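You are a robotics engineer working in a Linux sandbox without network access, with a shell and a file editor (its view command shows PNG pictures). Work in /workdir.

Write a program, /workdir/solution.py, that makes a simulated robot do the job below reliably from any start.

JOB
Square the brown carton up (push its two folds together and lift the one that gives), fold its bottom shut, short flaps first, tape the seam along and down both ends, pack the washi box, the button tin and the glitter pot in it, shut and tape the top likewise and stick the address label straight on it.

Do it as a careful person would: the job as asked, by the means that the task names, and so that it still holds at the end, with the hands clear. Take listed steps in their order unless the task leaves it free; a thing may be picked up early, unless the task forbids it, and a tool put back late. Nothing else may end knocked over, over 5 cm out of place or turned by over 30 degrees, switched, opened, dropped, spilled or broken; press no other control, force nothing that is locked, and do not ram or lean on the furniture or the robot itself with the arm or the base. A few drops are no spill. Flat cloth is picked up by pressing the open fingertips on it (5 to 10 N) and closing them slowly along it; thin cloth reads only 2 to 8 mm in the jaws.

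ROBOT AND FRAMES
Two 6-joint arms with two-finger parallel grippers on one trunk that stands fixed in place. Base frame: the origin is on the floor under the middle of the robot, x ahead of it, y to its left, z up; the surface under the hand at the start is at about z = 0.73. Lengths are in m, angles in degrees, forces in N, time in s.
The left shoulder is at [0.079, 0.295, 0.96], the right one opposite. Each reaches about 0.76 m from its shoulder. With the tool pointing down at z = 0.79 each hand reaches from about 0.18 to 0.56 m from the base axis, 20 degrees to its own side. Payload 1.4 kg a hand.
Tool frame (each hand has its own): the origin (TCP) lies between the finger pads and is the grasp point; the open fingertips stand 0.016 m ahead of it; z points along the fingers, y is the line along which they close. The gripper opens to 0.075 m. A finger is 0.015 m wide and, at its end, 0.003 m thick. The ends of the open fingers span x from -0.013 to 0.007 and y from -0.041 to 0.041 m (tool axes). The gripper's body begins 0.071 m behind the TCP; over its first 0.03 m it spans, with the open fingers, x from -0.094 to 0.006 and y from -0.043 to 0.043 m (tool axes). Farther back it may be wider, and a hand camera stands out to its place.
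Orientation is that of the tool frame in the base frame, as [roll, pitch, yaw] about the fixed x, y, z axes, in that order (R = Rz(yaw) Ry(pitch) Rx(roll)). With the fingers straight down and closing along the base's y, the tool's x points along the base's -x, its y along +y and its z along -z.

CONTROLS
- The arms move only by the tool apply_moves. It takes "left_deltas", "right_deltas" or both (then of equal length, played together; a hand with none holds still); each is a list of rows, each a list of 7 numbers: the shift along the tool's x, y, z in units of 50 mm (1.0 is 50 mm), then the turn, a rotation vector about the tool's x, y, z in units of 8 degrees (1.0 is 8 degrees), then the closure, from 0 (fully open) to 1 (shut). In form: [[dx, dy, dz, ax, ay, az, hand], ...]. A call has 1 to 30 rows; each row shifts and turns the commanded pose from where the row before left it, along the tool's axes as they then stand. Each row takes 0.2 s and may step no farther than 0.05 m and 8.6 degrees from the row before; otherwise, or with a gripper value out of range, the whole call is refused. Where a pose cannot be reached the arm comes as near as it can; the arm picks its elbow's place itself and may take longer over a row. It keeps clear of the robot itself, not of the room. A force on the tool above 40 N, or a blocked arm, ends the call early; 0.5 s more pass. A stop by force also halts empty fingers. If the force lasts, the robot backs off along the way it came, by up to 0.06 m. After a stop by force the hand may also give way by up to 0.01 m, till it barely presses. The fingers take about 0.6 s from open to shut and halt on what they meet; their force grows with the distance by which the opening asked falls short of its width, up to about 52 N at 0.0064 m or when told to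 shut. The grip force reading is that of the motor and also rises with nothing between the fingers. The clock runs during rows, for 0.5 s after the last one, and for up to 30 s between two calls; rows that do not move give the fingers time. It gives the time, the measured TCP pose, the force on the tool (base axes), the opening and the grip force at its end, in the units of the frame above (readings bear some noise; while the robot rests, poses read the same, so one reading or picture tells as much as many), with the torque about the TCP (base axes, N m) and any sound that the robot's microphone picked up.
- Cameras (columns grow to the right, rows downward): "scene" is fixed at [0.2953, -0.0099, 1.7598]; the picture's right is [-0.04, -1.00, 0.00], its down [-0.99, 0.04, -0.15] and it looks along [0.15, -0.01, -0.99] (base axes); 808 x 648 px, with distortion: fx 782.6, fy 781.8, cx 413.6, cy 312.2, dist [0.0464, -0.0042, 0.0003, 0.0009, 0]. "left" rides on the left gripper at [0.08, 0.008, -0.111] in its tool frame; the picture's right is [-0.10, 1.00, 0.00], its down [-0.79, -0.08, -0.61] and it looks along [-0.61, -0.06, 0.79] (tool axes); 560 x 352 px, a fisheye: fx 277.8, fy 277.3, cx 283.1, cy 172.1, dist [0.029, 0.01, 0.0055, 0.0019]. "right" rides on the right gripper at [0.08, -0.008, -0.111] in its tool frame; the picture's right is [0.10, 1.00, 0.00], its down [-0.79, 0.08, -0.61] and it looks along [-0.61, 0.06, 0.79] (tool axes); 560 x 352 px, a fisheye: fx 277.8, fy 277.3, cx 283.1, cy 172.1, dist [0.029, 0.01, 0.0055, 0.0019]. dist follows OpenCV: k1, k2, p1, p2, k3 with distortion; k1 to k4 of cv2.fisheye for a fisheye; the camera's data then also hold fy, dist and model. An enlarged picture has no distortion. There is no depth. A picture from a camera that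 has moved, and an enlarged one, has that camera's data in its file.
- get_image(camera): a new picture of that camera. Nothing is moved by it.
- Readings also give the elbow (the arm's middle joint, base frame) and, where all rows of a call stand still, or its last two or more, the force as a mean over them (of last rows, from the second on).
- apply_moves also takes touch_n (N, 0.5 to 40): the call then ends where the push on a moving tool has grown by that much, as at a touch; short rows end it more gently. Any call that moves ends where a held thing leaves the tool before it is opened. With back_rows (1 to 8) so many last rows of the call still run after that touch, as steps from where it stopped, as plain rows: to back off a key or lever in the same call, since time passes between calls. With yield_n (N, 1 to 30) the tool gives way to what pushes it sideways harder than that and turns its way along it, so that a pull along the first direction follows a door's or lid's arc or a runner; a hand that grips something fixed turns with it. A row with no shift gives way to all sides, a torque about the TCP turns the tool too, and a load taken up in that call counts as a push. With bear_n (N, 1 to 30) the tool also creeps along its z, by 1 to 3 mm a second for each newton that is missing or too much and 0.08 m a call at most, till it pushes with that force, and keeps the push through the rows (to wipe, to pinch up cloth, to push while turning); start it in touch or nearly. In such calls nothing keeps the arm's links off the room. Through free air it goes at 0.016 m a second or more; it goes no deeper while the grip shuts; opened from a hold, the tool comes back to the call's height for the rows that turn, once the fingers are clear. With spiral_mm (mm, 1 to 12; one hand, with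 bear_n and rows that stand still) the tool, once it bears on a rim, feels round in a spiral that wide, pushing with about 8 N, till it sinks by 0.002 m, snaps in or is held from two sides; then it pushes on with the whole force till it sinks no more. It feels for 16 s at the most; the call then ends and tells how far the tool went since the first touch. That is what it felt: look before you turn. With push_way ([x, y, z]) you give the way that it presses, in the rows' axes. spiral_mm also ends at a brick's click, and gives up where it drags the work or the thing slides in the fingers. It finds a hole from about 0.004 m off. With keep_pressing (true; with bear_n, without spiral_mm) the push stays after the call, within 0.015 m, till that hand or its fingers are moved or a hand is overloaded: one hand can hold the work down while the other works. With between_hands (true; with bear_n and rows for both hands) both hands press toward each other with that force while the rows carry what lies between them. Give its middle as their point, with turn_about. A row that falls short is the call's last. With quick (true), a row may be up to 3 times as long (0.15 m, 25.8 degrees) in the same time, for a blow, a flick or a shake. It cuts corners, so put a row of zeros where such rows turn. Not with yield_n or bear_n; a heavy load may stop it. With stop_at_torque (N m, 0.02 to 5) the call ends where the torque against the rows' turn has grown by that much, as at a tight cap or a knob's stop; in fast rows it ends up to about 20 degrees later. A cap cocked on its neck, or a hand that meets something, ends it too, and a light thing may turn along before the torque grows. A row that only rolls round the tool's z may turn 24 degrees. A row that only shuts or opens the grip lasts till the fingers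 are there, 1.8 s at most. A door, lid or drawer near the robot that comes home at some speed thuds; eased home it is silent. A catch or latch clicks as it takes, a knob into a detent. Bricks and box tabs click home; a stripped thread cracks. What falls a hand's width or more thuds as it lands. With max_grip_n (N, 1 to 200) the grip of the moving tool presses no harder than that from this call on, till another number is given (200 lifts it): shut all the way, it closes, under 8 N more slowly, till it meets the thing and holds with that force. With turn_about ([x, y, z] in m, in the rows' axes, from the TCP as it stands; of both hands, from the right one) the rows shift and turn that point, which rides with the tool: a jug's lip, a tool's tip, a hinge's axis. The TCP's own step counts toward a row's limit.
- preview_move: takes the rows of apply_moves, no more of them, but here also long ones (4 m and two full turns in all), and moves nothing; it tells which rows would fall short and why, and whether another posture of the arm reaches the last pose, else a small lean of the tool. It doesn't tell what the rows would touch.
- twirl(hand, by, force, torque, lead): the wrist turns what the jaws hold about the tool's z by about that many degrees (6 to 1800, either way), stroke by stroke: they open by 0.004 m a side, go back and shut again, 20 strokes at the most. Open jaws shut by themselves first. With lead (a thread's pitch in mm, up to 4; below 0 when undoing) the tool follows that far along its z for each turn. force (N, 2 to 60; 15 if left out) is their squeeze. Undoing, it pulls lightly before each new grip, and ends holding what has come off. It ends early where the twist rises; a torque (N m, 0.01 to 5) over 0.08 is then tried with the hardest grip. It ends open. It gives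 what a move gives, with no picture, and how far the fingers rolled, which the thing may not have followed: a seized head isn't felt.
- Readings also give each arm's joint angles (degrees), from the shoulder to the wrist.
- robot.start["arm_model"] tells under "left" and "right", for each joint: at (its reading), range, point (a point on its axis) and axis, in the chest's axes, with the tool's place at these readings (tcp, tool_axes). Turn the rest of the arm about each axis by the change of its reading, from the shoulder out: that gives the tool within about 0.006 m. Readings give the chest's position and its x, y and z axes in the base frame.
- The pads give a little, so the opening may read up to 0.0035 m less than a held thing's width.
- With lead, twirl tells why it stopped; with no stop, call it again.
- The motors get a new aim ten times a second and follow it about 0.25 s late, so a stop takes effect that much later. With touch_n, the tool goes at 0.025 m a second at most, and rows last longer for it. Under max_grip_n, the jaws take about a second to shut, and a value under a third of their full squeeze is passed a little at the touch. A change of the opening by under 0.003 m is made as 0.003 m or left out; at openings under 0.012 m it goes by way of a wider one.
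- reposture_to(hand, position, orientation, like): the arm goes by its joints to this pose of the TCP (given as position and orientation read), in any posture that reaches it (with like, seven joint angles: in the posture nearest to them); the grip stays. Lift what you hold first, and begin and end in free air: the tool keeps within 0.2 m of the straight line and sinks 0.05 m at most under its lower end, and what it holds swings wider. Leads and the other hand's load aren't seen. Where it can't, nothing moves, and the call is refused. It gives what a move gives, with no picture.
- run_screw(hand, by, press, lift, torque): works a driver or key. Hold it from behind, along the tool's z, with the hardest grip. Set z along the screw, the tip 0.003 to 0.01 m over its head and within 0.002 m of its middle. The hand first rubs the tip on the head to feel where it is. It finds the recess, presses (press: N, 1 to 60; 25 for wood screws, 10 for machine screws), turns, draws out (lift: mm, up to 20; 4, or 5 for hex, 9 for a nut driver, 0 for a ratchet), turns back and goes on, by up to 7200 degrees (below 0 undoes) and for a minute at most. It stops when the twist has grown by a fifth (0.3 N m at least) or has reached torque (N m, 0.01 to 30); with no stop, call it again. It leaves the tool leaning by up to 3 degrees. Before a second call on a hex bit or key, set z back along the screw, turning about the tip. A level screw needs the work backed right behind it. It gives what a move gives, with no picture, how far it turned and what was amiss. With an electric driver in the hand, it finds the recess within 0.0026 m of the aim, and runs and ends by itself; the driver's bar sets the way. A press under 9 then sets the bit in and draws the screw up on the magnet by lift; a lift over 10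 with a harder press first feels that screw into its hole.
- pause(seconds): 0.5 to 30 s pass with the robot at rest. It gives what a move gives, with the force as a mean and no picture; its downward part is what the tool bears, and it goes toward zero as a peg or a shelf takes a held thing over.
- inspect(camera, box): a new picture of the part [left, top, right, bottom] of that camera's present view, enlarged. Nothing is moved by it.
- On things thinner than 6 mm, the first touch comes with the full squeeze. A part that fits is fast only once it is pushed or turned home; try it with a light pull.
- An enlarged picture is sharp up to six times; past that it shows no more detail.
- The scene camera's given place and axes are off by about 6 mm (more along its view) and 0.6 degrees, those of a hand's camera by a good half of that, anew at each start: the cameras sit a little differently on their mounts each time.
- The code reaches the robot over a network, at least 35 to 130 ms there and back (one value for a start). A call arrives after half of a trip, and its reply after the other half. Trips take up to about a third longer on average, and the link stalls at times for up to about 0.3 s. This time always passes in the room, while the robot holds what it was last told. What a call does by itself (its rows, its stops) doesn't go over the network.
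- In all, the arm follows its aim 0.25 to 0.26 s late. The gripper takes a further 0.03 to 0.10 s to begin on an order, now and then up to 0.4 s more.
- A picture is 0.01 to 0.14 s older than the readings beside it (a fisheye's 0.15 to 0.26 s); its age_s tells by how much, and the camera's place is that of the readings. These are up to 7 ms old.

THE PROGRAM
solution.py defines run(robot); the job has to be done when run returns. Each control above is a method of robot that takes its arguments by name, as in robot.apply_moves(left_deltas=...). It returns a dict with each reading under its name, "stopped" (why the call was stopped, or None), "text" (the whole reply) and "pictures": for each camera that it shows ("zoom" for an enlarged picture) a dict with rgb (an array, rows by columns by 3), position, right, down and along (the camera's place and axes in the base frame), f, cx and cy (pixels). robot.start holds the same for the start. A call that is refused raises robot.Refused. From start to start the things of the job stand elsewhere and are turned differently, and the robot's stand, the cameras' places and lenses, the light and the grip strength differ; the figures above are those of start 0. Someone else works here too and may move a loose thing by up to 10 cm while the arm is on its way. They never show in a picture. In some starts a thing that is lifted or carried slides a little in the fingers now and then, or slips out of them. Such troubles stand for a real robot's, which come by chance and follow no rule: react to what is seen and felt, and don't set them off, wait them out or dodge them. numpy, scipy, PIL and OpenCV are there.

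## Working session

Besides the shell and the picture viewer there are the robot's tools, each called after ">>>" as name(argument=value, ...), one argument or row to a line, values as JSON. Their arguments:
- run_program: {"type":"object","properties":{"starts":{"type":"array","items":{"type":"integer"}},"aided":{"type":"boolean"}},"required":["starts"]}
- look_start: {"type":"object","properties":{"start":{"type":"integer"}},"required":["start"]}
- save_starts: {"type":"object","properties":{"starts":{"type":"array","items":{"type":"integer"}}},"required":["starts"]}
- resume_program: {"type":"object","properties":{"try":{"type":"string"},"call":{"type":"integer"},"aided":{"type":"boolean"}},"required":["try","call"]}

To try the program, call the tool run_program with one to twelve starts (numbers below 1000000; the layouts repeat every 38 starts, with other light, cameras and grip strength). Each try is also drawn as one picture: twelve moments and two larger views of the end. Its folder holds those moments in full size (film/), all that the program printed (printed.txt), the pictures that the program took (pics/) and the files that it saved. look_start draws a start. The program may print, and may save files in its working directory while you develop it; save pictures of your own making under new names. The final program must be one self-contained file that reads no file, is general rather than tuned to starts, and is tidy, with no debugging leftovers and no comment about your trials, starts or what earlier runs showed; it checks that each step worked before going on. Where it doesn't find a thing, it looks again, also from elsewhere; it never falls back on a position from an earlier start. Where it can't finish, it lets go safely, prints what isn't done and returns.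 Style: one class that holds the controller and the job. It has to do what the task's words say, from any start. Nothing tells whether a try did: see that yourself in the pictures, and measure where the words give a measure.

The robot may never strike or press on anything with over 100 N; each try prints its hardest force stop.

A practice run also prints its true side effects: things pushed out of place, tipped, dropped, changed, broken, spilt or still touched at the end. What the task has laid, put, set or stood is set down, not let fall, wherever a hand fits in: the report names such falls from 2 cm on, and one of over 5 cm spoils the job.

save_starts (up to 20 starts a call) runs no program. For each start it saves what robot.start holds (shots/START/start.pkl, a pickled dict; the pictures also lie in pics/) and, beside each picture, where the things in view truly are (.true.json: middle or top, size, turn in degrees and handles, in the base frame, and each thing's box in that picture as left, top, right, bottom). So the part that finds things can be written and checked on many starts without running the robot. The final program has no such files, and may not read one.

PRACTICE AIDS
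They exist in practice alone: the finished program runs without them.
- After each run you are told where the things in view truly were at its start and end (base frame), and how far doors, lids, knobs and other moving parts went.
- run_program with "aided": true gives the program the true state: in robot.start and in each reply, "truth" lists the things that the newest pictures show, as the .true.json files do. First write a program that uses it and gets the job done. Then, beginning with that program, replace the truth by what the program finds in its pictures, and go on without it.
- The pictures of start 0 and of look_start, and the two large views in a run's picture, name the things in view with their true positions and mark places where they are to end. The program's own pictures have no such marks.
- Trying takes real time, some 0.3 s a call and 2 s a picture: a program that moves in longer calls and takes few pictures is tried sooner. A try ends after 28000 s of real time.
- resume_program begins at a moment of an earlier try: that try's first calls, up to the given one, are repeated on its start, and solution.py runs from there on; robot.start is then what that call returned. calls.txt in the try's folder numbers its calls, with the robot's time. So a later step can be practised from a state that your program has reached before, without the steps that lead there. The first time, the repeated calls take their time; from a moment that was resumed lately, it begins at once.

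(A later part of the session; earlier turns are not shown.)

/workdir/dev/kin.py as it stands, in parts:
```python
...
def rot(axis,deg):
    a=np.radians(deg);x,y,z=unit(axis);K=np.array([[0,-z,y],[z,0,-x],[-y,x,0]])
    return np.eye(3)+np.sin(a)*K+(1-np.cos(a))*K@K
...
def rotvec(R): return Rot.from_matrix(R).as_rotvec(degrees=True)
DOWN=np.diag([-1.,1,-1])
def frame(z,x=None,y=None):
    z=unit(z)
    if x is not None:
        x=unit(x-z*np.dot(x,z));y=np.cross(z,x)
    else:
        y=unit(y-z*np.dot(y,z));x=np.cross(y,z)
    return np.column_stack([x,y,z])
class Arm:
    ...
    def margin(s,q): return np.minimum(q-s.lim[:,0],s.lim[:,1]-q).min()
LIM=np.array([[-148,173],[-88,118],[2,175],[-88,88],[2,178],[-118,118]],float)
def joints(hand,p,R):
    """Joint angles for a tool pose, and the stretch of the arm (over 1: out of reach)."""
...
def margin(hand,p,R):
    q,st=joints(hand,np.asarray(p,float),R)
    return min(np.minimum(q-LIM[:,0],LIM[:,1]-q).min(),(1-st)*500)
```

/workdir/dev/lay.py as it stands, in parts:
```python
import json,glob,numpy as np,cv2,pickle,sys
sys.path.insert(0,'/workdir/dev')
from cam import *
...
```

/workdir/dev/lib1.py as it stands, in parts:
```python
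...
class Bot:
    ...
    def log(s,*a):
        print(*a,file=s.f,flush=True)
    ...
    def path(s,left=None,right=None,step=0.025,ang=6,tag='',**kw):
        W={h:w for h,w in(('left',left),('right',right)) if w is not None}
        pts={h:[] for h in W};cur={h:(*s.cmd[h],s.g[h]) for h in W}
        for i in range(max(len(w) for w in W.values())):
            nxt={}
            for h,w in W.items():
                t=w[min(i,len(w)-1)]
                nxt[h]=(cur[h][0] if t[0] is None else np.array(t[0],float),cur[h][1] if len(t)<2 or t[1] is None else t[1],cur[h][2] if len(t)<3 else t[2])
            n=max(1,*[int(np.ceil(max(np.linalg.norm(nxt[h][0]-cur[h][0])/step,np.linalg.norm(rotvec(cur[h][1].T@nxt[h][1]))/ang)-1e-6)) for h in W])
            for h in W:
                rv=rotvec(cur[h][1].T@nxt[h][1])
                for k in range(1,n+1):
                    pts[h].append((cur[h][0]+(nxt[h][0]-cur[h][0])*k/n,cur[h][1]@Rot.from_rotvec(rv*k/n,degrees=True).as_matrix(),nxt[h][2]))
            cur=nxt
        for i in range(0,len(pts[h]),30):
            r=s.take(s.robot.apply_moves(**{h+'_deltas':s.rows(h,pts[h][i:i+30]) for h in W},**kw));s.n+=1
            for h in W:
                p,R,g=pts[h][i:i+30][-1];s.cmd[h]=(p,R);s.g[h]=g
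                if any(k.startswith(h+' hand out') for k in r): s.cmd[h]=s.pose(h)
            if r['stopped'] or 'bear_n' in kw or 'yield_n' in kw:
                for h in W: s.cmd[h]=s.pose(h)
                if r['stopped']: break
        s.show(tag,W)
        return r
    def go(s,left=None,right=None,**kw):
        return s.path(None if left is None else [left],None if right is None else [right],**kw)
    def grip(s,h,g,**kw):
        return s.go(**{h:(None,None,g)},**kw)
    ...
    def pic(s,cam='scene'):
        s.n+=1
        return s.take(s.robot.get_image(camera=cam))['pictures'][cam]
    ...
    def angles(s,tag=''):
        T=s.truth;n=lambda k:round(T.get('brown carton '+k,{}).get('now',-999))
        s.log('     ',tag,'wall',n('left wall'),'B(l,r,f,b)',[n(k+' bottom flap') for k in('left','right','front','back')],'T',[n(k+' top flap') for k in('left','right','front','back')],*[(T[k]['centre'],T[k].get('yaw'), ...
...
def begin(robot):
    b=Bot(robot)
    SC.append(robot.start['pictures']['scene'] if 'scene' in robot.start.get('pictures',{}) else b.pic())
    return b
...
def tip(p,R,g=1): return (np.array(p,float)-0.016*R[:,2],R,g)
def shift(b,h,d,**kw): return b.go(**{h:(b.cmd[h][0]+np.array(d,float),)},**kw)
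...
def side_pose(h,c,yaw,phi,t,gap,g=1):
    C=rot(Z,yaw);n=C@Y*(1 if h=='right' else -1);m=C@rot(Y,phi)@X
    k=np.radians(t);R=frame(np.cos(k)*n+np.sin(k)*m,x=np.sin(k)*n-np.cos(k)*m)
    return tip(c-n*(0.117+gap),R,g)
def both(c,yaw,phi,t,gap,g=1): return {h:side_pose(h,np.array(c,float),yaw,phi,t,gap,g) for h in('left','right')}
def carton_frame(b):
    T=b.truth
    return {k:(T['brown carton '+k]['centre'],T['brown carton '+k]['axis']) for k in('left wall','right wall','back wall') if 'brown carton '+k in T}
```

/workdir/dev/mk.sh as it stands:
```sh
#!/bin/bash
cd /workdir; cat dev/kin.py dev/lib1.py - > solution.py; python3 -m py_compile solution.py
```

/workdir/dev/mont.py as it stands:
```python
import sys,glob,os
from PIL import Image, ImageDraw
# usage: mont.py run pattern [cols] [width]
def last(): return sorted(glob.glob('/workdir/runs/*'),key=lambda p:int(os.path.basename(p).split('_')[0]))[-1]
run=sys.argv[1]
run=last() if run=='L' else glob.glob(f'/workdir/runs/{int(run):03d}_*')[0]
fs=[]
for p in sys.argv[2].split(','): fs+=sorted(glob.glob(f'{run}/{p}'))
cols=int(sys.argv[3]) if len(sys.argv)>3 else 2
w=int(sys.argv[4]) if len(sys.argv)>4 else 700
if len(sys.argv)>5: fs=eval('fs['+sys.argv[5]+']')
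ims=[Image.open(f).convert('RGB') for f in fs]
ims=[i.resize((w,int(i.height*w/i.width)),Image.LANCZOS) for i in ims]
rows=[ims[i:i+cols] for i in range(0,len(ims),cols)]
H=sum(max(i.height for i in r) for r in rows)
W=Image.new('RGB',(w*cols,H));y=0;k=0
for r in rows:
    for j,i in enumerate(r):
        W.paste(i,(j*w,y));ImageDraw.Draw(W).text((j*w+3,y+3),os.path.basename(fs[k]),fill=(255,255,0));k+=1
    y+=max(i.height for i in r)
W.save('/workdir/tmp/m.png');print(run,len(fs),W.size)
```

```bash
cd /workdir; dev/lg 60 170; python3 dev/mont.py L 'pics/0*scene.png' 3 500 -3:
```

```text
runs/018_start22
  1 83.8  r  [ 487 -387  909] e [0 0 0] [0 0 0] F [-8  4 -1] o 0.0 q [-22, 57, 41, 87, 58, -20]  right hand out o:row 4 (row 4: joint 4 at its end (1 is at the shoulder);
  2 84.8  l  [477 179 968] e [-12  83  20] [ 34 -36 -44] F [0 1 1] o 0.0 q [2, 35, 70, 64, 56, 17]  right hand out o:row 2 (row 2: joint 4 at its end (1 is at the shoulde
  2 84.8  r  [ 481 -383  907] e [0 0 0] [0 0 0] F [ 5 -2  1] o 0.0 q [-22, 57, 43, 88, 57, -17]  right hand out o:row 2 (row 2: joint 4 at its end (1 is at the shoulder);
  3 87.5  l  [551 193 863] e [ 66 127  38] [ 34 -35 -43] F [-8 -2  2] o 0.0 q [-2, 60, 52, 58, 38, -12] 
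  3 87.5  r  [ 486 -291  824] e [ 0  3 -1] [ 0  1 -1] F [ 0 -1  0] o 0.0 q [-22, 51, 108, -7, 20, 55] 
       wall 73 B(l,r,f,b) [0, 0, 1, 0] T [0, 0, -999, 0] ([0.493, -0.091, 0.732], -91.0, 0)
  4 89.5  l  [517 148 815] e [ 32 152  -9] [ 32 -35 -43] F [ 7  2 -2] o 0.0 q [3, 55, 75, 36, 37, -5] 
  4 89.5  r  [ 486 -222  826] e [1 3 2] [1 0 0] F [ 2 -2 -3] o 0.0 q [-12, 50, 119, -37, 24, 77] 
       wall 84 B(l,r,f,b) [0, 0, 1, 0] T [0, 0, 0, 0] ([0.495, -0.083, 0.732], -91.0, 0)
  5 92.5  l  [441 102 834] e [-38 155 -68] [ 32 -35 -42] F [ 1  1 -3] o 0.0 q [12, 51, 74, 56, 41, -27] 
  5 92.5  r  [ 405 -258  901] e [ 1  3 -2] [1 1 0] F [ 2  0 -4] o 0.0 q [-21, 31, 157, -82, 34, 90] 
       wall 84 B(l,r,f,b) [0, 0, 1, 0] T [0, 0, 0, 0] ([0.493, -0.082, 0.732], -91.0, 0)
{'left wall': ([0.495, 0.02, 0.813], [-1.0, 0.02, 0.0]), 'right wall': ([0.491, -0.203, 0.813], [-1.0, 0.02, 0.0]), 'back wall': ([0.493, -0.1, 0.894], [-1.0, 0.02, 0.0])
  7 94.8  l  [437  99 838] e [-45 154 -68] [ 31 -36 -43] F [ 1  1 -2] o 0.0 q [16, 45, 80, 50, 57, 3] 
  7 94.8  r  [ 411 -260  911] e [5 2 5] [ 0 -1 -1] F [ 0  1 -3] o 0.0 q [-21, 14, 148, -29, 34, 91] 
       wall 84 B(l,r,f,b) [0, 0, 1, 0] T [0, 0, 0, 0] ([0.493, -0.082, 0.732], -91.0, 0)
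{'left wall': ([0.495, 0.02, 0.813], [-1.0, 0.02, 0.0]), 'right wall': ([0.491, -0.203, 0.813], [-1.0, 0.02, 0.0]), 'back wall': ([0.493, -0.1, 0.894], [-1.0, 0.02, 0.0])
  8 97.1  l  [440  95 842] e [-45 151 -67] [ 32 -37 -43] F [-5  2  1] o 0.0 q [20, 47, 73, 58, 74, 30] 
  8 97.1  r  [ 414 -261  914] e [4 2 5] [ 1 -1 -1] F [-4  2  1] o 0.0 q [-21, 17, 130, 17, 34, 91] 
       wall 84 B(l,r,f,b) [0, 0, 1, 0] T [0, 0, 0, 0] ([0.493, -0.082, 0.732], -91.0, 0)
{'left wall': ([0.495, 0.02, 0.813], [-1.0, 0.02, 0.0]), 'right wall': ([0.491, -0.203, 0.813], [-1.0, 0.02, 0.0]), 'back wall': ([0.493, -0.1, 0.894], [-1.0, 0.02, 0.0])
  9 99.2  l  [442  90 843] e [-48 147 -66] [ 31 -37 -43] F [-8  3  0] o 0.0 q [23, 58, 52, 79, 86, 56] 
  9 99.2  r  [ 419 -263  912] e [4 2 3] [ 0 -1 -1] F [-3  2  1] o 0.0 q [-21, 30, 110, 54, 34, 90] 
       wall 84 B(l,r,f,b) [0, 0, 1, 0] T [0, 0, 0, 0] ([0.493, -0.082, 0.732], -91.0, 0)
{'left wall': ([0.495, 0.02, 0.813], [-1.0, 0.02, 0.0]), 'right wall': ([0.491, -0.203, 0.813], [-1.0, 0.02, 0.0]), 'back wall': ([0.493, -0.1, 0.894], [-1.0, 0.02, 0.0])
 11 100.9  l  [474  99 812] e [-16 156 -52] [ 32 -36 -42] F [-8  2  0] o 0.0 q [20, 70, 36, 84, 87, 55] 
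 11 100.9  r  [ 416 -261  868] e [1 3 4] [ 1  0 -1] F [-2  1  2] o 0.0 q [-21, 36, 112, 47, 34, 90] 
       wall 84 B(l,r,f,b) [0, 0, 1, 0] T [0, 0, 0, 0] ([0.493, -0.082, 0.732], -91.0, 0)
 12 101.9  l  [483 101 818] e [0 0 0] [0 0 0] F [-8  3 -1] o 0.0 q [20, 73, 28, 87, 87, 54]  left hand out of:row 2 (row 2: joint 4 at its end (1 is at the shoulder); sho
 12 101.9  r  [ 413 -281  868] e [19 39  5] [ 1  0 -2] F [-3  4  2] o 0.0 q [-24, 38, 111, 51, 35, 85]  left hand out of:row 2 (row 2: joint 4 at its end (1 is at the sho
       wall 84 B(l,r,f,b) [0, 0, 1, 0] T [0, 0, 0, 0] ([0.493, -0.082, 0.732], -91.0, 0)
/workdir/runs/018_start22 3 (1500, 400)
```

View /workdir/tmp/m.png

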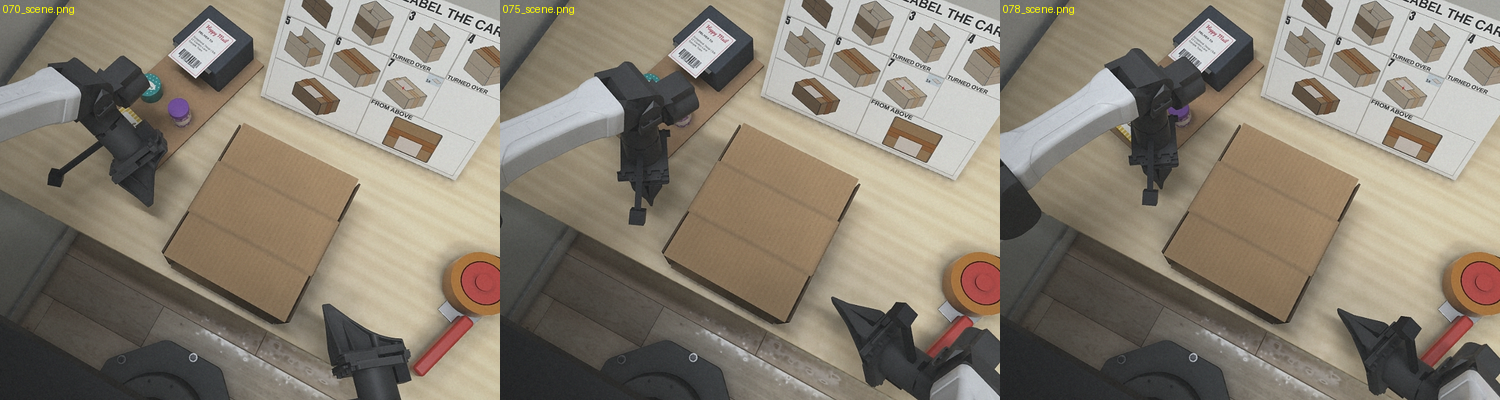

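```bash
cd /workdir; cat >> dev/kin.py <<'E'
def fk(hand,q):
    m=1 if hand=='right' else -1
    q=np.radians(q);pitch=q[1]+q[2]+q[3]-np.pi/2;yaw=m*(np.pi/2-q[4]);roll=m*q[5];e=q[1]+q[2]-0.24018
    d=np.array([np.cos(pitch),0,-np.sin(pitch)]);up=np.array([np.sin(pitch),0,np.cos(pitch)])
    z=np.cos(yaw)*d+np.sin(yaw)*Y;side=np.cross(up,z)
    A=rot(Z,np.degrees(m*q[0]));R=A@np.column_stack([np.sin(roll)*side-np.cos(roll)*up,np.sin(roll)*up+np.cos(roll)*side,z])
    w=np.array([0.02+0.264*np.sin(q[1])+0.25224*np.sin(e),0,0.264*np.cos(q[1])+0.25224*np.cos(e)])+0.074*d
    return A@w+[0.06,-0.3*m,0.96]+0.1664*R[:,2]+0.044*R[:,0],R
E
python3 - <<'E'
import re
s=open('/workdir/dev/lib1.py').read()
s=s.replace("""        for i in range(0,len(pts[h]),30):
""","""        for h in W:
            for p,R,g in pts[h]:
                if margin(h,p,R)<-0.5:
                    s.log('UNREACHABLE',tag,h,p,np.round(joints(h,p,R)[0]),joints(h,p,R)[1]);raise SystemExit
        for i in range(0,len(pts[h]),30):
""")
s=s.replace("""    def grip(s,h,g,**kw):""","""    def swing(s,left=None,right=None,**kw):
        W={h:w for h,w in(('left',left),('right',right)) if w is not None}
        Q={h:(np.clip(joints(h,*s.cmd[h])[0],LIM[:,0]+1,LIM[:,1]-1),joints(h,np.array(w[0],float),w[1])[0]) for h,w in W.items()}
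        for n in range(1,200):
            P={h:[s.cmd[h]]+[fk(h,a+(c-a)*k/n) for k in range(1,n+1)] for h,(a,c) in Q.items()}
            if all(np.linalg.norm(u[0]-v[0])<0.04 and np.linalg.norm(rotvec(u[1].T@v[1]))<8 for p in P.values() for u,v in zip(p,p[1:])): break
        return s.path(**{h:[(*u,W[h][2] if len(W[h])>2 else s.g[h]) for u in P[h][1:]] for h in W},step=0.045,ang=8.4,**kw)
    def grip(s,h,g,**kw):""")
open('/workdir/dev/lib1.py','w').write(s)
import sys;sys.path.insert(0,'/workdir/dev')
from kin import *
for h in('left','right'):
    q=np.array([20,40,80,30,60,-40.]);print(joints(h,*fk(h,q)))
E
dev/mk.sh <<'E'
def run(robot):
    b=begin(robot)
    c=np.array([0.493,-0.114,0.82])
    b.swing(**both(c+0.1*Z,0,40,35,0.08))
    b.swing(**both(c,0,30,35,0.05));b.angles()
    b.go(**both(c,0,30,35,-0.02),step=0.01);b.angles()
    c=np.array([0.44,-0.16,0.9])
    b.go(**both(c,-20,20,35,-0.02),step=0.01,ang=3);b.angles();b.pic();b.log(carton_frame(b))
    for phi in(45,75,105):
        b.path(**{h:[side_pose(h,c,-20,phi-k,35,-0.02) for k in(20,10,0)] for h in('left','right')},step=0.01,ang=4);b.angles();b.log(carton_frame(b))
    b.pic()
    b.go(**both(c-0.045*Z,-20,105,35,-0.02),step=0.01);b.angles()
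    b.go(**both(c-0.045*Z,-20,105,35,0.02),step=0.01);b.angles()
    b.pic()
E
```

```text
(array([ 20.,  40.,  80.,  30.,  60., -40.]), np.float64(0.8376267210851216))
(array([ 20.,  40.,  80.,  30.,  60., -40.]), np.float64(0.8376267210851216))
```

>>> resume_program(
  try="017_start22",
  call=48,
  aided=true,
)

```text
start 22: the program ran to its end; ended at 96 s after 7 calls; force stops 0; side effects: swap carton back is still touched; picture: runs/019_start22/film.png
truly, at the start (base frame, m): brown carton middle [0.484, -0.094, 0.732], turned -91.0 degrees; washi box middle [0.57, 0.227, 0.75], turned -108.0 degrees; brown carton inside top [0.442, -0.094, 0.813], turned -91.0 degrees; button tin middle [0.664, 0.248, 0.752], turned -95.0 degrees; glitter pot middle [0.641, 0.162, 0.761], turned -105.0 degrees; address label middle [0.765, 0.175, 0.811], turned -105.0 degrees; brown carton left bottom flap middle [0.4, -0.063, 0.738], turned to 0.0 degrees (shut 90.0, open 0.0); brown carton front bottom flap middle [0.395, -0.093, 0.732], turned to 0.0 degrees (shut 90.0, open 0.0); brown carton back bottom flap middle [0.393, -0.253, 0.741], turned to 0.0 degrees (shut 90.0, open 0.0); brown carton left wall middle [0.485, -0.064, 0.738], turned to 2.0 degrees (shut 90.0, open 0.0); brown carton back wall middle [0.482, -0.254, 0.741], turned to 178.0 degrees (shut 90.0, open 0.0); brown carton left top flap middle [0.57, -0.065, 0.738], turned to 0.0 degrees (shut 90.0, open 0.0); brown carton front top flap middle [0.573, -0.095, 0.732], turned to 0.0 degrees (shut 90.0, open 0.0); brown carton back top flap middle [0.571, -0.255, 0.741], turned to 0.0 degrees (shut 90.0, open 0.0)
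truly, at the end (base frame, m): washi box middle [0.57, 0.227, 0.75], turned -108.0 degrees; button tin middle [0.664, 0.248, 0.752], turned -95.0 degrees; glitter pot middle [0.641, 0.162, 0.761], turned -105.0 degrees; address label middle [0.765, 0.175, 0.811], turned -105.0 degrees; brown carton left wall middle [0.486, -0.045, 0.814], turned to 83.0 degrees (shut 90.0, open 0.0); brown carton right wall middle [0.395, -0.249, 0.813], turned to 83.0 degrees (shut 90.0, open 0.0); brown carton back wall middle [0.436, -0.156, 0.895], turned to 97.0 degrees (shut 90.0, open 0.0); brown carton right top flap middle [0.472, -0.284, 0.814], turned to 0.0 degrees (shut 90.0, open 0.0); brown carton left bottom flap middle [0.409, -0.01, 0.813], turned to -0.0 degrees (shut 90.0, open 0.0); brown carton left top flap middle [0.564, -0.08, 0.814], turned to 0.0 degrees (shut 90.0, open 0.0); brown carton back bottom flap middle [0.355, -0.119, 0.894], turned to 0.0 degrees (shut 90.0, open 0.0); brown carton right bottom flap middle [0.317, -0.214, 0.812], turned to 0.0 degrees (shut 90.0, open 0.0); brown carton back top flap middle [0.517, -0.192, 0.895], turned to 0.0 degrees (shut 90.0, open 0.0); brown carton front bottom flap middle [0.364, -0.102, 0.732], turned to 0.8 degrees (shut 90.0, open 0.0); red tape gun middle [0.55, -0.472, 0.759], turned -21.0 degrees; card mat middle [0.696, 0.193, 0.733], turned -105.0 degrees
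truly, parts that move: brown carton left bottom flap turns from 90 (shut) to 0 (open) degrees: 0 at the start, 0 to 0 on the way, -0 at the end; brown carton front bottom flap turns from 90 (shut) to 0 (open) degrees: 0 at the start, 0 to 0.9 on the way, 0.8 at the end; brown carton back bottom flap turns from 90 (shut) to 0 (open) degrees: 0 at the start, 0 to 0 on the way, 0 at the end; brown carton left wall turns from 90 (shut) to 0 (open) degrees: 2 at the start, 2 to 83 on the way, 83 at the end; brown carton back wall turns from 90 (shut) to 0 (open) degrees: 178 at the start, 97 to 178 on the way, 97 at the end; brown carton left top flap turns from 90 (shut) to 0 (open) degrees: 0 at the start, 0 to 0 on the way, 0 at the end; brown carton front top flap turns from 90 (shut) to 0 (open) degrees: 0 at the start, 0 to 0.1 on the way, 0.1 at the end; brown carton back top flap turns from 90 (shut) to 0 (open) degrees: 0 at the start, 0 to 0 on the way, 0 at the end
```

```bash
cd /workdir; dev/lg 60 150; python3 dev/mont.py L 'pics/0*scene.png' 3 500 -3:
```

```text
runs/019_start22
  1 85.0  l  [483  96 920] e [-3  0 -6] [ 1  1 -1] F [ 5  0 -2] o 0.0 q [6, 30, 121, -23, 40, 95] 
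  1 85.0  r  [ 481 -325  918] e [-5  0 -8] [-2  1  1] F [ 3 -5 -1] o 0.0 q [-26, 42, 89, 46, 24, 36] 
  2 86.2  l  [478  62 825] e [-8 -4  0] [ 0  2 -1] F [-1  1  2] o 0.0 q [11, 51, 122, -58, 44, 98] 
  2 86.2  r  [ 477 -296  822] e [-8 -2 -3] [-1  3  1] F [0 0 2] o 0.0 q [-23, 51, 106, 4, 20, 48] 
       wall 73 B(l,r,f,b) [0, 0, 1, 0] T [0, 0, 0, 0] ([0.493, -0.091, 0.732], -91.0, 0)
  3 88.2  l  [487  -5 831] e [ 2 -1  7] [ 0 -1  1] F [-2  3  3] o 0.0 q [21, 54, 117, -61, 55, 103] 
  3 88.2  r  [ 479 -227  819] e [-6 -3 -6] [-1  1  1] F [ 2 -2 -3] o 0.0 q [-14, 49, 118, -30, 24, 71] 
       wall 52 B(l,r,f,b) [0, 0, 1, 0] T [0, 0, 0, 0] ([0.491, -0.091, 0.76], -96.0, 15)
  4 91.3  l  [470 -56 909] e [ 1 -2  6] [-1 -1  0] F [ 0  1 -2] o 0.0 q [24, 48, 105, -47, 39, 94] 
  4 91.3  r  [ 389 -262  898] e [-5 -1 -6] [0 1 1] F [ 2  0 -4] o 0.0 q [-23, 25, 158, -68, 31, 86] 
       wall 62 B(l,r,f,b) [0, 0, 1, 0] T [0, 0, 0, 0] ([0.448, -0.138, 0.768], -113.0, 19)
{'left wall': ([0.485, -0.05, 0.813], [-0.92, 0.39, 0.0]), 'right wall': ([0.403, -0.245, 0.885], [-0.92, 0.39, 0.0]), 'back wall': ([0.44, -0.158, 0.
  6 93.6  l  [473 -59 917] e [ 2 -5 11] [-2 -3 -1] F [5 0 1] o 0.0 q [24, 45, 95, -12, 37, 95] 
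  6 93.6  r  [ 394 -265  906] e [-2 -4  0] [0 0 1] F [ 0 -1 -3] o 0.0 q [-23, 13, 149, -23, 33, 85] 
       wall 74 B(l,r,f,b) [0, 0, 1, 0] T [0, 0, 0, 0] ([0.444, -0.138, 0.753], -115.0, 11)
{'left wall': ([0.488, -0.043, 0.813], [-0.91, 0.42, 0.0]), 'right wall': ([0.395, -0.243, 0.856], [-0.91, 0.42, 0.0]), 'back wall': ([0.439, -0.148, 
  7 96.0  l  [475 -59 916] e [ 0 -4  7] [-1 -2  0] F [-6  2  2] o 0.0 q [24, 53, 69, 36, 36, 96] 
  7 96.0  r  [ 398 -265  910] e [-2 -2  2] [ 0 -1  1] F [-3  3  1] o 0.0 q [-23, 16, 131, 21, 34, 85] 
       wall 83 B(l,r,f,b) [0, 0, 1, 0] T [0, 0, 0, 0] ([0.445, -0.138, 0.732], -114.0, 0)
{'left wall': ([0.487, -0.045, 0.814], [-0.91, 0.41, -0.01]), 'right wall': ([0.395, -0.249, 0.813], [-0.91, 0.41, -0.01]), 'back wall': ([0.436, -0.1
UNREACHABLE  left [ 0.4789 -0.057   0.909 ] [23. 81. 14. 89. 35. 96.] 1.0001626934204981
/workdir/runs/019_start22 2 (1500, 400)
```

View /workdir/tmp/m.png

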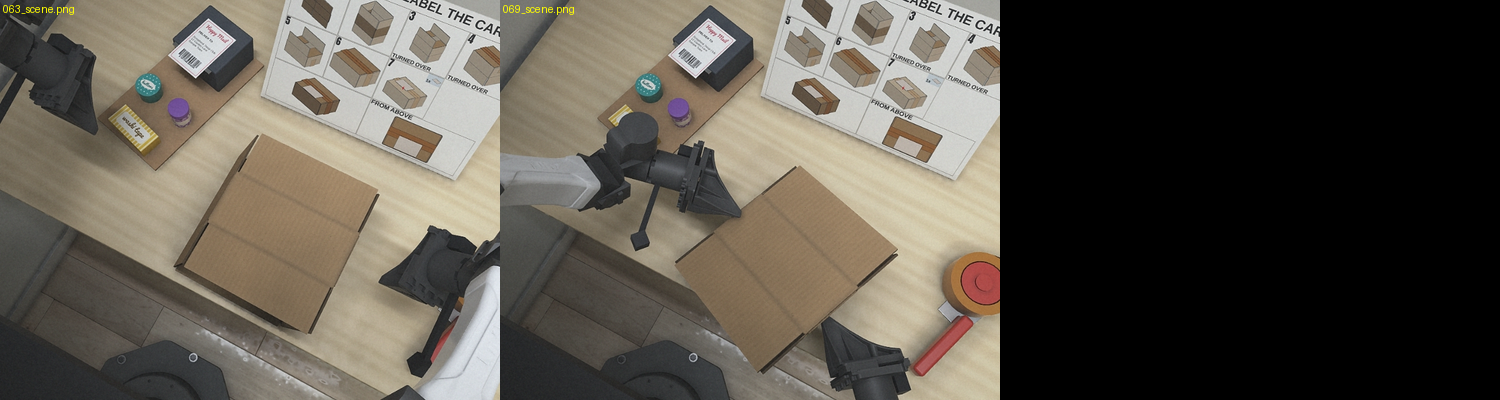

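```bash
cd /workdir; cat >> dev/lib1.py <<'E'
def pitched(p,C=np.eye(3),cam=1):
    k=np.radians(p);return frame(C@[np.cos(k),0,-np.sin(k)],x=cam*C@Y)
def stand_up(b,crease,yaw,goal,hand='right',cam=-1,L=0.176):
    C=rot(Z,yaw);ex=C@X
    def held(cr,p,g=1,d=0.06): R=pitched(p,C,cam);return (cr-d*R[:,2],R,g)
    R=pitched(50,C,cam);edge=crease-0.08*ex
    p0=edge+0.03*ex+0.012*Z
    b.swing(**{hand:(p0-0.07*ex+0.04*Z,R,0)})
    b.go(**{hand:(p0-0.05*ex,R,0)});b.go(**{hand:(p0,R,0)},step=0.01);b.angles()
    b.go(**{hand:held(crease+0.005*Z,50,0.5)},step=0.008);b.angles()
    b.go(**{hand:held(crease+0.005*Z,50,1)},max_grip_n=20);b.angles();b.pic()
    E=np.array([goal[0]-0.083,goal[1],0.73]);r=np.hypot(L,0.163);a0=np.degrees(np.arctan2(0.163,L))
    at=lambda a,dr=0:E+(r+dr)*(-np.cos(np.radians(a0+a))*X+np.sin(np.radians(a0+a))*Z)
    b.go(**{hand:held(crease+0.05*Z-0.04*ex,60)},step=0.015);b.angles()
    C=np.eye(3)
    b.go(**{hand:held(at(30),80)},step=0.015);b.angles();b.pic()
    for a in(45,60,75,90):
        b.go(**{hand:held(at(a,-0.002),80 if a<70 else 75)},step=0.015);b.angles()
    b.pic()
    b.grip(hand,0.5);b.go(**{hand:(b.cmd[hand][0]-0.05*b.cmd[hand][1][:,2],)});b.pic();b.angles()
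E
dev/mk.sh <<'E'
def run(robot):
    b=begin(robot)
    stand_up(b,np.array([0.446,-0.135,0.889]),-1,[0.44,-0.17])
E
python3 - <<'E'
import sys;sys.path.insert(0,'/workdir/dev')
from kin import *
def pitched(p,C=np.eye(3),cam=1):
    k=np.radians(p);return frame(C@[np.cos(k),0,-np.sin(k)],x=cam*C@Y)
for h in('right','left'):
  for cam in(1,-1):
    for p,P in((50,[.32,-.135,.94]),(50,[.35,-.135,.9]),(50,[.41,-.135,.94]),(80,[.27,-.17,1.02]),(80,[.36,-.17,1.03]),(75,[.51,-.17,.97]),(75,[.495,-.17,1.02])):
        print(h,cam,p,P,np.round(joints(h,np.array(P),pitched(p,cam=cam))[0]),round(margin(h,P,pitched(p,cam=cam))))
E
```

```text
right 1 50 [0.32, -0.135, 0.94] [ 38. -24. 144.  26. 113. 121.] -3
right 1 50 [0.35, -0.135, 0.9] [ 33. -13. 148.  10. 111. 117.] 1
right 1 50 [0.41, -0.135, 0.94] [ 26.  -6. 132.  17. 107. 111.] 7
right 1 80 [0.27, -0.17, 1.02] [ 25. -17. 111.  77.  94. 115.] 3
right 1 80 [0.36, -0.17, 1.03] [ 18.   1.  93.  76.  93. 107.] 11
right 1 75 [0.51, -0.17, 0.97] [ 12.  28.  73.  64.  93. 102.] 16
right 1 75 [0.495, -0.17, 1.02] [ 12.  26.  65.  74.  93. 102.] 14
right -1 50 [0.32, -0.135, 0.94] [ 54.  -7. 131.  29. 121. -44.] 44
right -1 50 [0.35, -0.135, 0.9] [ 49.   1. 134.  16. 119. -49.] 41
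right -1 50 [0.41, -0.135, 0.94] [ 41.   6. 120.  22. 115. -57.] 55
right -1 80 [0.27, -0.17, 1.02] [ 44.  -6. 102.  77.  97. -47.] 11
right -1 80 [0.36, -0.17, 1.03] [ 33.   9.  84.  78.  95. -58.] 10
right -1 75 [0.51, -0.17, 0.97] [ 23.  36.  62.  69.  96. -68.] 19
right -1 75 [0.495, -0.17, 1.02] [ 24.  35.  51.  80.  96. -67.] 8
left 1 50 [0.32, -0.135, 0.94] [ 72.  54.  44.  67. 128. -23.] 18
left 1 50 [0.35, -0.135, 0.9] [ 69.  56.  49.  58. 127. -27.] 24
left 1 50 [0.41, -0.135, 0.94] [ 63.  70.  14.  75. 125. -34.] -5
left 1 80 [0.27, -0.17, 1.02] [ 71.  60.  14. 103.  99. -20.] -81
left 1 80 [0.36, -0.17, 1.03] [ 62.  61.  14. 101.  99. -28.] -115
left 1 75 [0.51, -0.17, 0.97] [ 52.  69.  14.  88. 102. -39.] -148
left 1 75 [0.495, -0.17, 1.02] [ 53.  64.  14.  93. 102. -38.] -160
left -1 50 [0.32, -0.135, 0.94] [ 69.  30.  86.  48. 127. 153.] -35
left -1 50 [0.35, -0.135, 0.9] [ 65.  34.  88.  38. 126. 149.] -31
left -1 50 [0.41, -0.135, 0.94] [ 58.  37.  74.  44. 123. 141.] -23
left -1 80 [0.27, -0.17, 1.02] [ 67.  56.  14. 107.  99. 157.] -39
left -1 80 [0.36, -0.17, 1.03] [ 58.  57.  14. 104.  98. 147.] -50
left -1 75 [0.51, -0.17, 0.97] [ 46.  66.  14.  89. 101. 135.] -88
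left -1 75 [0.495, -0.17, 1.02] [ 47.  62.  14.  94. 101. 136.] -100
```

>>> resume_program(
  try="017_start22",
  call=48,
  aided=true,
)

```text
start 22: the program ran to its end; ended at 106 s after 17 calls; force stops 0; side effects: none; picture: runs/020_start22/film.png
truly, at the start (base frame, m): brown carton middle [0.484, -0.094, 0.732], turned -91.0 degrees; washi box middle [0.57, 0.227, 0.75], turned -108.0 degrees; brown carton inside top [0.442, -0.094, 0.813], turned -91.0 degrees; button tin middle [0.664, 0.248, 0.752], turned -95.0 degrees; glitter pot middle [0.641, 0.162, 0.761], turned -105.0 degrees; address label middle [0.765, 0.175, 0.811], turned -105.0 degrees; brown carton left bottom flap middle [0.4, -0.063, 0.738], turned to 0.0 degrees (shut 90.0, open 0.0); brown carton front bottom flap middle [0.395, -0.093, 0.732], turned to 0.0 degrees (shut 90.0, open 0.0); brown carton back bottom flap middle [0.393, -0.253, 0.741], turned to 0.0 degrees (shut 90.0, open 0.0); brown carton left wall middle [0.485, -0.064, 0.738], turned to 2.0 degrees (shut 90.0, open 0.0); brown carton back wall middle [0.482, -0.254, 0.741], turned to 178.0 degrees (shut 90.0, open 0.0); brown carton left top flap middle [0.57, -0.065, 0.738], turned to 0.0 degrees (shut 90.0, open 0.0); brown carton front top flap middle [0.573, -0.095, 0.732], turned to 0.0 degrees (shut 90.0, open 0.0); brown carton back top flap middle [0.571, -0.255, 0.741], turned to 0.0 degrees (shut 90.0, open 0.0)
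truly, at the end (base frame, m): brown carton middle [0.346, -0.107, 0.859], turned -91.0 degrees; washi box middle [0.57, 0.227, 0.75], turned -108.0 degrees; brown carton inside top [0.428, -0.108, 0.901], turned -91.0 degrees; button tin middle [0.664, 0.248, 0.752], turned -95.0 degrees; glitter pot middle [0.641, 0.162, 0.761], turned -105.0 degrees; address label middle [0.765, 0.175, 0.811], turned -105.0 degrees; brown carton back bottom flap middle [0.508, -0.109, 0.948], turned to 2.3 degrees (shut 90.0, open 0.0); brown carton right bottom flap middle [0.426, -0.221, 0.944], turned to -0.8 degrees (shut 90.0, open 0.0); brown carton back wall middle [0.51, -0.109, 0.859], turned to 90.3 degrees (shut 90.0, open 0.0); brown carton right wall middle [0.426, -0.22, 0.859], turned to 89.7 degrees (shut 90.0, open 0.0); brown carton front bottom flap middle [0.347, -0.107, 0.948], turned to 1.1 degrees (shut 90.0, open 0.0); brown carton left bottom flap middle [0.429, 0.003, 0.944], turned to 0.4 degrees (shut 90.0, open 0.0); brown carton left wall middle [0.429, 0.004, 0.859], turned to 89.7 degrees (shut 90.0, open 0.0); brown carton back top flap middle [0.509, -0.109, 0.77], turned to 0.9 degrees (shut 90.0, open 0.0); brown carton right top flap middle [0.426, -0.22, 0.774], turned to 0.0 degrees (shut 90.0, open 0.0); brown carton left top flap middle [0.43, 0.003, 0.774], turned to 0.5 degrees (shut 90.0, open 0.0)
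truly, parts that move: brown carton left bottom flap turns from 90 (shut) to 0 (open) degrees: 0 at the start, 0 to 0.4 on the way, 0.4 at the end; brown carton front bottom flap turns from 90 (shut) to 0 (open) degrees: 0 at the start, 0 to 1.3 on the way, 1.1 at the end; brown carton back bottom flap turns from 90 (shut) to 0 (open) degrees: 0 at the start, -39.4 to 15.6 on the way, 2.3 at the end; brown carton left wall turns from 90 (shut) to 0 (open) degrees: 2 at the start, 2 to 96.2 on the way, 89.7 at the end; brown carton back wall turns from 90 (shut) to 0 (open) degrees: 178 at the start, 83.8 to 178 on the way, 90.3 at the end; brown carton left top flap turns from 90 (shut) to 0 (open) degrees: 0 at the start, 0 to 0.5 on the way, 0.5 at the end; brown carton front top flap turns from 90 (shut) to 0 (open) degrees: 0 at the start, 0 to 9.9 on the way, 0.6 at the end; brown carton back top flap turns from 90 (shut) to 0 (open) degrees: 0 at the start, 0 to 3.1 on the way, 0.9 at the end
```

```bash
cd /workdir; dev/lg 60 130; python3 dev/mont.py L 'pics/0*scene.png' 4 400 -4:
```

```text
runs/020_start22
  1 86.2  r  [ 318 -135  934] e [-8 -2 -7] [0 2 1] F [2 3 1] o 0.075 q [53, -5, 130, 31, 120, -43] 
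  2 87.2  r  [ 337 -142  898] e [-9 -9 -3] [-1  1  0] F [-1  1  1] o 0.075 q [50, 0, 135, 18, 120, -46] 
  3 88.8  r  [ 386 -141  899] e [-10  -7  -2] [0 1 0] F [-3 -2  0] o 0.075 q [43, 7, 129, 15, 116, -54] 
       wall 91 B(l,r,f,b) [0, -1, 1, 0] T [0, 0, 0, 0] ([0.474, -0.098, 0.732], -98.0, 0)
  4 90.5  r  [ 403 -136  937] e [-5 -2 -3] [0 0 0] F [-1  1 -4] o 0.037 q [42, 5, 121, 22, 116, -55] 
       wall 92 B(l,r,f,b) [0, -1, 1, -2] T [0, 0, 2, 0] ([0.481, -0.093, 0.751], -97.0, 10)
  5 92.7  r  [ 408 -135  944] e [1 0 4] [ 1 -2  0] F [2 1 2] o 0.0164 q [41, 5, 121, 21, 116, -55] 
       wall 96 B(l,r,f,b) [0, -1, 1, -15] T [0, 0, 5, 0] ([0.486, -0.098, 0.747], -95.0, 10)
  7 94.2  r  [ 385 -130  998] e [9 4 7] [ 1 -4  0] F [2 0 0] o 0.0089 q [42, 2, 106, 45, 112, -52] 
       wall 96 B(l,r,f,b) [0, -1, 1, -16] T [0, 0, 5, 0] ([0.398, -0.089, 0.785], -93.0, 28)
  8 96.3  r  [ 286 -168 1021] e [11  2  3] [ 1 -4  0] F [3 1 1] o 0.0035 q [43, -6, 103, 73, 99, -48] 
       wall 90 B(l,r,f,b) [0, -1, 1, -39] T [0, 0, 6, 0] ([0.253, -0.108, 0.796], -90.0, 34)
 10 98.0  r  [ 340 -171 1028] e [ 2 -1  1] [ 1 -2  0] F [-2 -1 -1] o 0.0032 q [35, 4, 91, 75, 96, -55] 
       wall 90 B(l,r,f,b) [0, -1, 1, -29] T [0, 0, 6, 0] ([0.266, -0.107, 0.819], -90.0, 47)
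 11 99.6  r  [ 400 -172 1021] e [ 1 -2  0] [ 0 -1  0] F [-4 -2 -2] o 0.0031 q [29, 16, 79, 76, 95, -61] 
       wall 89 B(l,r,f,b) [0, -1, 1, -16] T [0, 0, 6, 0] ([0.29, -0.108, 0.839], -90.0, 62)
 12 100.9  r  [ 449 -170  999] e [-3  0  0] [ 0 -1  0] F [-3 -2  0] o 0.0031 q [27, 22, 76, 68, 97, -64] 
       wall 90 B(l,r,f,b) [0, -1, 1, 1] T [0, 0, 10, 0] ([0.317, -0.108, 0.852], -90.0, 76)
 13 102.5  r  [ 501 -171  968] e [-2 -1  5] [ 0 -1 -1] F [-3  0  8] o 0.0031 q [24, 32, 68, 65, 97, -66] 
       wall 90 B(l,r,f,b) [0, -1, 1, 16] T [0, 0, 1, 3] ([0.354, -0.108, 0.859], -90.0, 90)
 15 104.4  r  [ 502 -171  970] e [-2 -1  7] [ 0 -2 -1] F [ 0  0 -1] o 0.0371 q [24, 32, 68, 64, 97, -66] 
 16 105.5  r  [ 490 -170 1006] e [ 0 -1 -5] [0 0 0] F [-1  1 -2] o 0.0371 q [24, 32, 60, 75, 96, -67] 
       wall 90 B(l,r,f,b) [0, -1, 1, 2] T [0, 0, 1, 1] ([0.346, -0.107, 0.859], -91.0, 90)
/workdir/runs/020_start22 4 (1600, 320)
```

View /workdir/tmp/m.png

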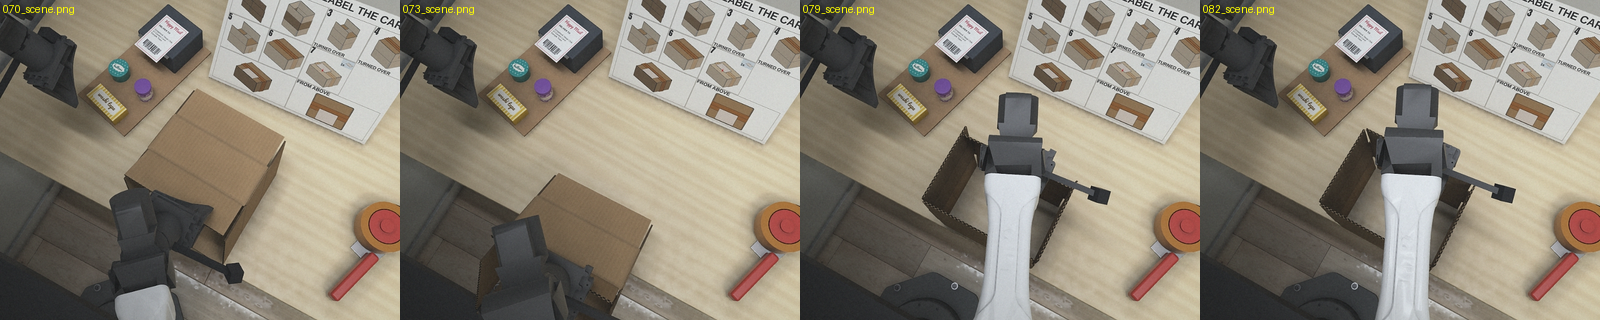

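```bash
cd /workdir; dev/mk.sh <<'E'
def run(robot):
    b=begin(robot);b.watch=['brown carton back wall']
    shift(b,'right',0.02*Z)
    R=rot(X,20)@rot(Y,-15)@DOWN
    hinge=np.array([0.415,-0.219,0.907])
    def at(a,r=0.055): k=np.radians(a);return tip(hinge+r*(np.sin(k)*Y+np.cos(k)*Z),R)
    b.go(right=tip(hinge+[0,-0.04,0.1],R))
    b.go(right=at(-35))
    for top in(45,85,115,140):
        b.path(right=[at(a) for a in range(-20,top+1,15)]+[at(top)],step=0.012);b.angles()
        b.path(right=[at(a) for a in range(top,-21,-15)],step=0.02);b.angles()
    b.pic()
E
```

```text
(no output)
```

>>> resume_program(
  try="020_start22",
  call=65,
  aided=true,
)

```text
start 22: the program ran to its end; ended at 137 s after 12 calls; force stops 0; side effects: none; picture: runs/021_start22/film.png
truly, at the start (base frame, m): brown carton middle [0.484, -0.094, 0.732], turned -91.0 degrees; washi box middle [0.57, 0.227, 0.75], turned -108.0 degrees; brown carton inside top [0.442, -0.094, 0.813], turned -91.0 degrees; button tin middle [0.664, 0.248, 0.752], turned -95.0 degrees; glitter pot middle [0.641, 0.162, 0.761], turned -105.0 degrees; address label middle [0.765, 0.175, 0.811], turned -105.0 degrees; brown carton left bottom flap middle [0.4, -0.063, 0.738], turned to 0.0 degrees (shut 90.0, open 0.0); brown carton front bottom flap middle [0.395, -0.093, 0.732], turned to 0.0 degrees (shut 90.0, open 0.0); brown carton back bottom flap middle [0.393, -0.253, 0.741], turned to 0.0 degrees (shut 90.0, open 0.0); brown carton left wall middle [0.485, -0.064, 0.738], turned to 2.0 degrees (shut 90.0, open 0.0); brown carton back wall middle [0.482, -0.254, 0.741], turned to 178.0 degrees (shut 90.0, open 0.0); brown carton left top flap middle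 [0.57, -0.065, 0.738], turned to 0.0 degrees (shut 90.0, open 0.0); brown carton front top flap middle [0.573, -0.095, 0.732], turned to 0.0 degrees (shut 90.0, open 0.0); brown carton back top flap middle [0.571, -0.255, 0.741], turned to 0.0 degrees (shut 90.0, open 0.0)
truly, at the end (base frame, m): brown carton middle [0.352, -0.042, 0.859], turned -92.0 degrees; washi box middle [0.57, 0.227, 0.75], turned -108.0 degrees; brown carton inside top [0.434, -0.045, 0.901], turned -92.0 degrees; button tin middle [0.664, 0.248, 0.752], turned -95.0 degrees; glitter pot middle [0.641, 0.162, 0.761], turned -105.0 degrees; address label middle [0.765, 0.175, 0.811], turned -105.0 degrees; brown carton right bottom flap middle [0.428, -0.163, 0.944], turned to 1.5 degrees (shut 90.0, open 0.0); brown carton right wall middle [0.428, -0.164, 0.859], turned to 84.8 degrees (shut 90.0, open 0.0); brown carton left bottom flap middle [0.438, 0.059, 0.944], turned to 0.4 degrees (shut 90.0, open 0.0); brown carton left wall middle [0.438, 0.059, 0.859], turned to 84.8 degrees (shut 90.0, open 0.0); brown carton back bottom flap middle [0.513, -0.063, 0.948], turned to 2.3 degrees (shut 90.0, open 0.0); brown carton front bottom flap middle [0.353, -0.042, 0.948], turned to 1.1 degrees (shut 90.0, open 0.0); brown carton right top flap middle [0.428, -0.164, 0.774], turned to 0.0 degrees (shut 90.0, open 0.0); brown carton back wall middle [0.514, -0.063, 0.859], turned to 95.2 degrees (shut 90.0, open 0.0); brown carton left top flap middle [0.438, 0.059, 0.774], turned to 0.5 degrees (shut 90.0, open 0.0); brown carton front top flap middle [0.352, -0.042, 0.77], turned to 0.6 degrees (shut 90.0, open 0.0)
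truly, parts that move: brown carton left bottom flap turns from 90 (shut) to 0 (open) degrees: 0 at the start, 0 to 0.4 on the way, 0.4 at the end; brown carton front bottom flap turns from 90 (shut) to 0 (open) degrees: 0 at the start, 0 to 1.3 on the way, 1.1 at the end; brown carton back bottom flap turns from 90 (shut) to 0 (open) degrees: 0 at the start, -39.4 to 15.6 on the way, 2.3 at the end; brown carton left wall turns from 90 (shut) to 0 (open) degrees: 2 at the start, 2 to 96.2 on the way, 84.8 at the end; brown carton back wall turns from 90 (shut) to 0 (open) degrees: 178 at the start, 83.8 to 178 on the way, 95.2 at the end; brown carton left top flap turns from 90 (shut) to 0 (open) degrees: 0 at the start, 0 to 0.5 on the way, 0.5 at the end; brown carton front top flap turns from 90 (shut) to 0 (open) degrees: 0 at the start, 0 to 9.9 on the way, 0.6 at the end; brown carton back top flap turns from 90 (shut) to 0 (open) degrees: 0 at the start, 0 to 3.1 on the way, 0.9 at the end
```

```bash
cd /workdir; dev/lg 60 130
```

```text
runs/021_start22
  1 106.9  r  [ 487 -171 1027] e [-3  0  1] [0 0 0] F [3 2 2] o 0.0172 q [24, 33, 52, 81, 96, -67] 
  2 110.8  r  [ 407 -268 1022] e [-4 -3  0] [-1  1  2] F [4 0 1] o 0.0 q [-4, 14, 80, 72, 70, 0] 
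  3 112.0  r  [ 402 -256  968] e [-8 -1  2] [0 2 1] F [ 4 -1  1] o 0.0 q [-2, 13, 94, 60, 70, 2] 
  4 114.8  r  [ 405 -187  964] e [-6 -2  3] [0 1 1] F [ 0 -1  1] o 0.0 q [9, 13, 96, 54, 73, 13] 
       wall 86 B(l,r,f,b) [0, 1, 1, 2] T [0, 0, 1, 1] ([0.511, -0.08, 0.859], None, None)
  5 116.4  r  [ 409 -241  975] e [-2 -2  0] [-1  0  0] F [-2  0 -2] o 0.0 q [0, 12, 94, 58, 72, 6] 
       wall 86 B(l,r,f,b) [0, 1, 1, 2] T [0, 0, 1, 1] ([0.511, -0.08, 0.859], None, None)
  6 120.2  r  [ 404 -171  930] e [-6 -1  4] [0 1 1] F [ 0 -1  2] o 0.0 q [12, 14, 102, 46, 74, 16] 
       wall 85 B(l,r,f,b) [0, 2, 1, 2] T [0, 0, 1, 1] ([0.513, -0.066, 0.859], None, None)
  7 122.3  r  [ 411 -245  975] e [ 0 -2  2] [-1  0 -1] F [2 0 2] o 0.0 q [0, 13, 93, 58, 71, 5] 
       wall 85 B(l,r,f,b) [0, 2, 1, 2] T [0, 0, 1, 1] ([0.513, -0.065, 0.859], None, None)
  8 126.9  r  [ 406 -175  903] e [-5  0  5] [0 1 1] F [0 1 2] o 0.0 q [11, 16, 106, 39, 74, 16] 
       wall 85 B(l,r,f,b) [0, 2, 1, 2] T [0, 0, 1, 1] ([0.513, -0.065, 0.859], None, None)
  9 129.5  r  [ 410 -244  974] e [-1 -1  1] [-1  0  0] F [-4  1 -3] o 0.0 q [0, 13, 93, 58, 71, 6] 
       wall 85 B(l,r,f,b) [0, 2, 1, 2] T [0, 0, 1, 1] ([0.514, -0.063, 0.859], None, None)
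 10 134.4  r  [ 406 -190  883] e [-5 -1  4] [0 1 0] F [0 0 1] o 0.0 q [8, 17, 110, 36, 74, 14] 
       wall 85 B(l,r,f,b) [0, 2, 1, 2] T [0, 0, 1, 1] ([0.514, -0.063, 0.859], None, None)
 11 137.2  r  [ 410 -236  976] e [ 0 -2  0] [-1  0 -1] F [ 0  0 -2] o 0.0 q [1, 13, 93, 58, 72, 7] 
       wall 85 B(l,r,f,b) [0, 2, 1, 2] T [0, 0, 1, 1] ([0.514, -0.063, 0.859], None, None)
```

```bash
cd /workdir; dev/mk.sh <<'E'
def run(robot):
    b=begin(robot);b.watch=['brown carton back wall']
    shift(b,'right',0.02*Z)
    c=np.array([0.42,-0.108,0.907])
    R={'right':rot(X,25)@rot(Y,-15)@DOWN,'left':rot(X,-30)@rot(Y,-15)@DOWN}
    def at(h,a,r=0.06):
        k=np.radians(a);n=Y if h=='right' else -Y
        return tip(c-0.111*n+r*(np.sin(k)*n+np.cos(k)*Z),R[h])
    def arc(A,**kw): b.path(**{h:[at(h,a) for a in A] for h in R},**kw);b.angles()
    b.swing(**{h:at(h,-25,0.12) for h in R})
    arc([-35])
    for top in(45,85,115,140):
        arc(list(range(-20,top+1,15))+[top],step=0.012)
        if top>100: b.pic()
        arc(range(top,-21,-15),step=0.02)
    b.pic()
E
```

```text
(no output)
```

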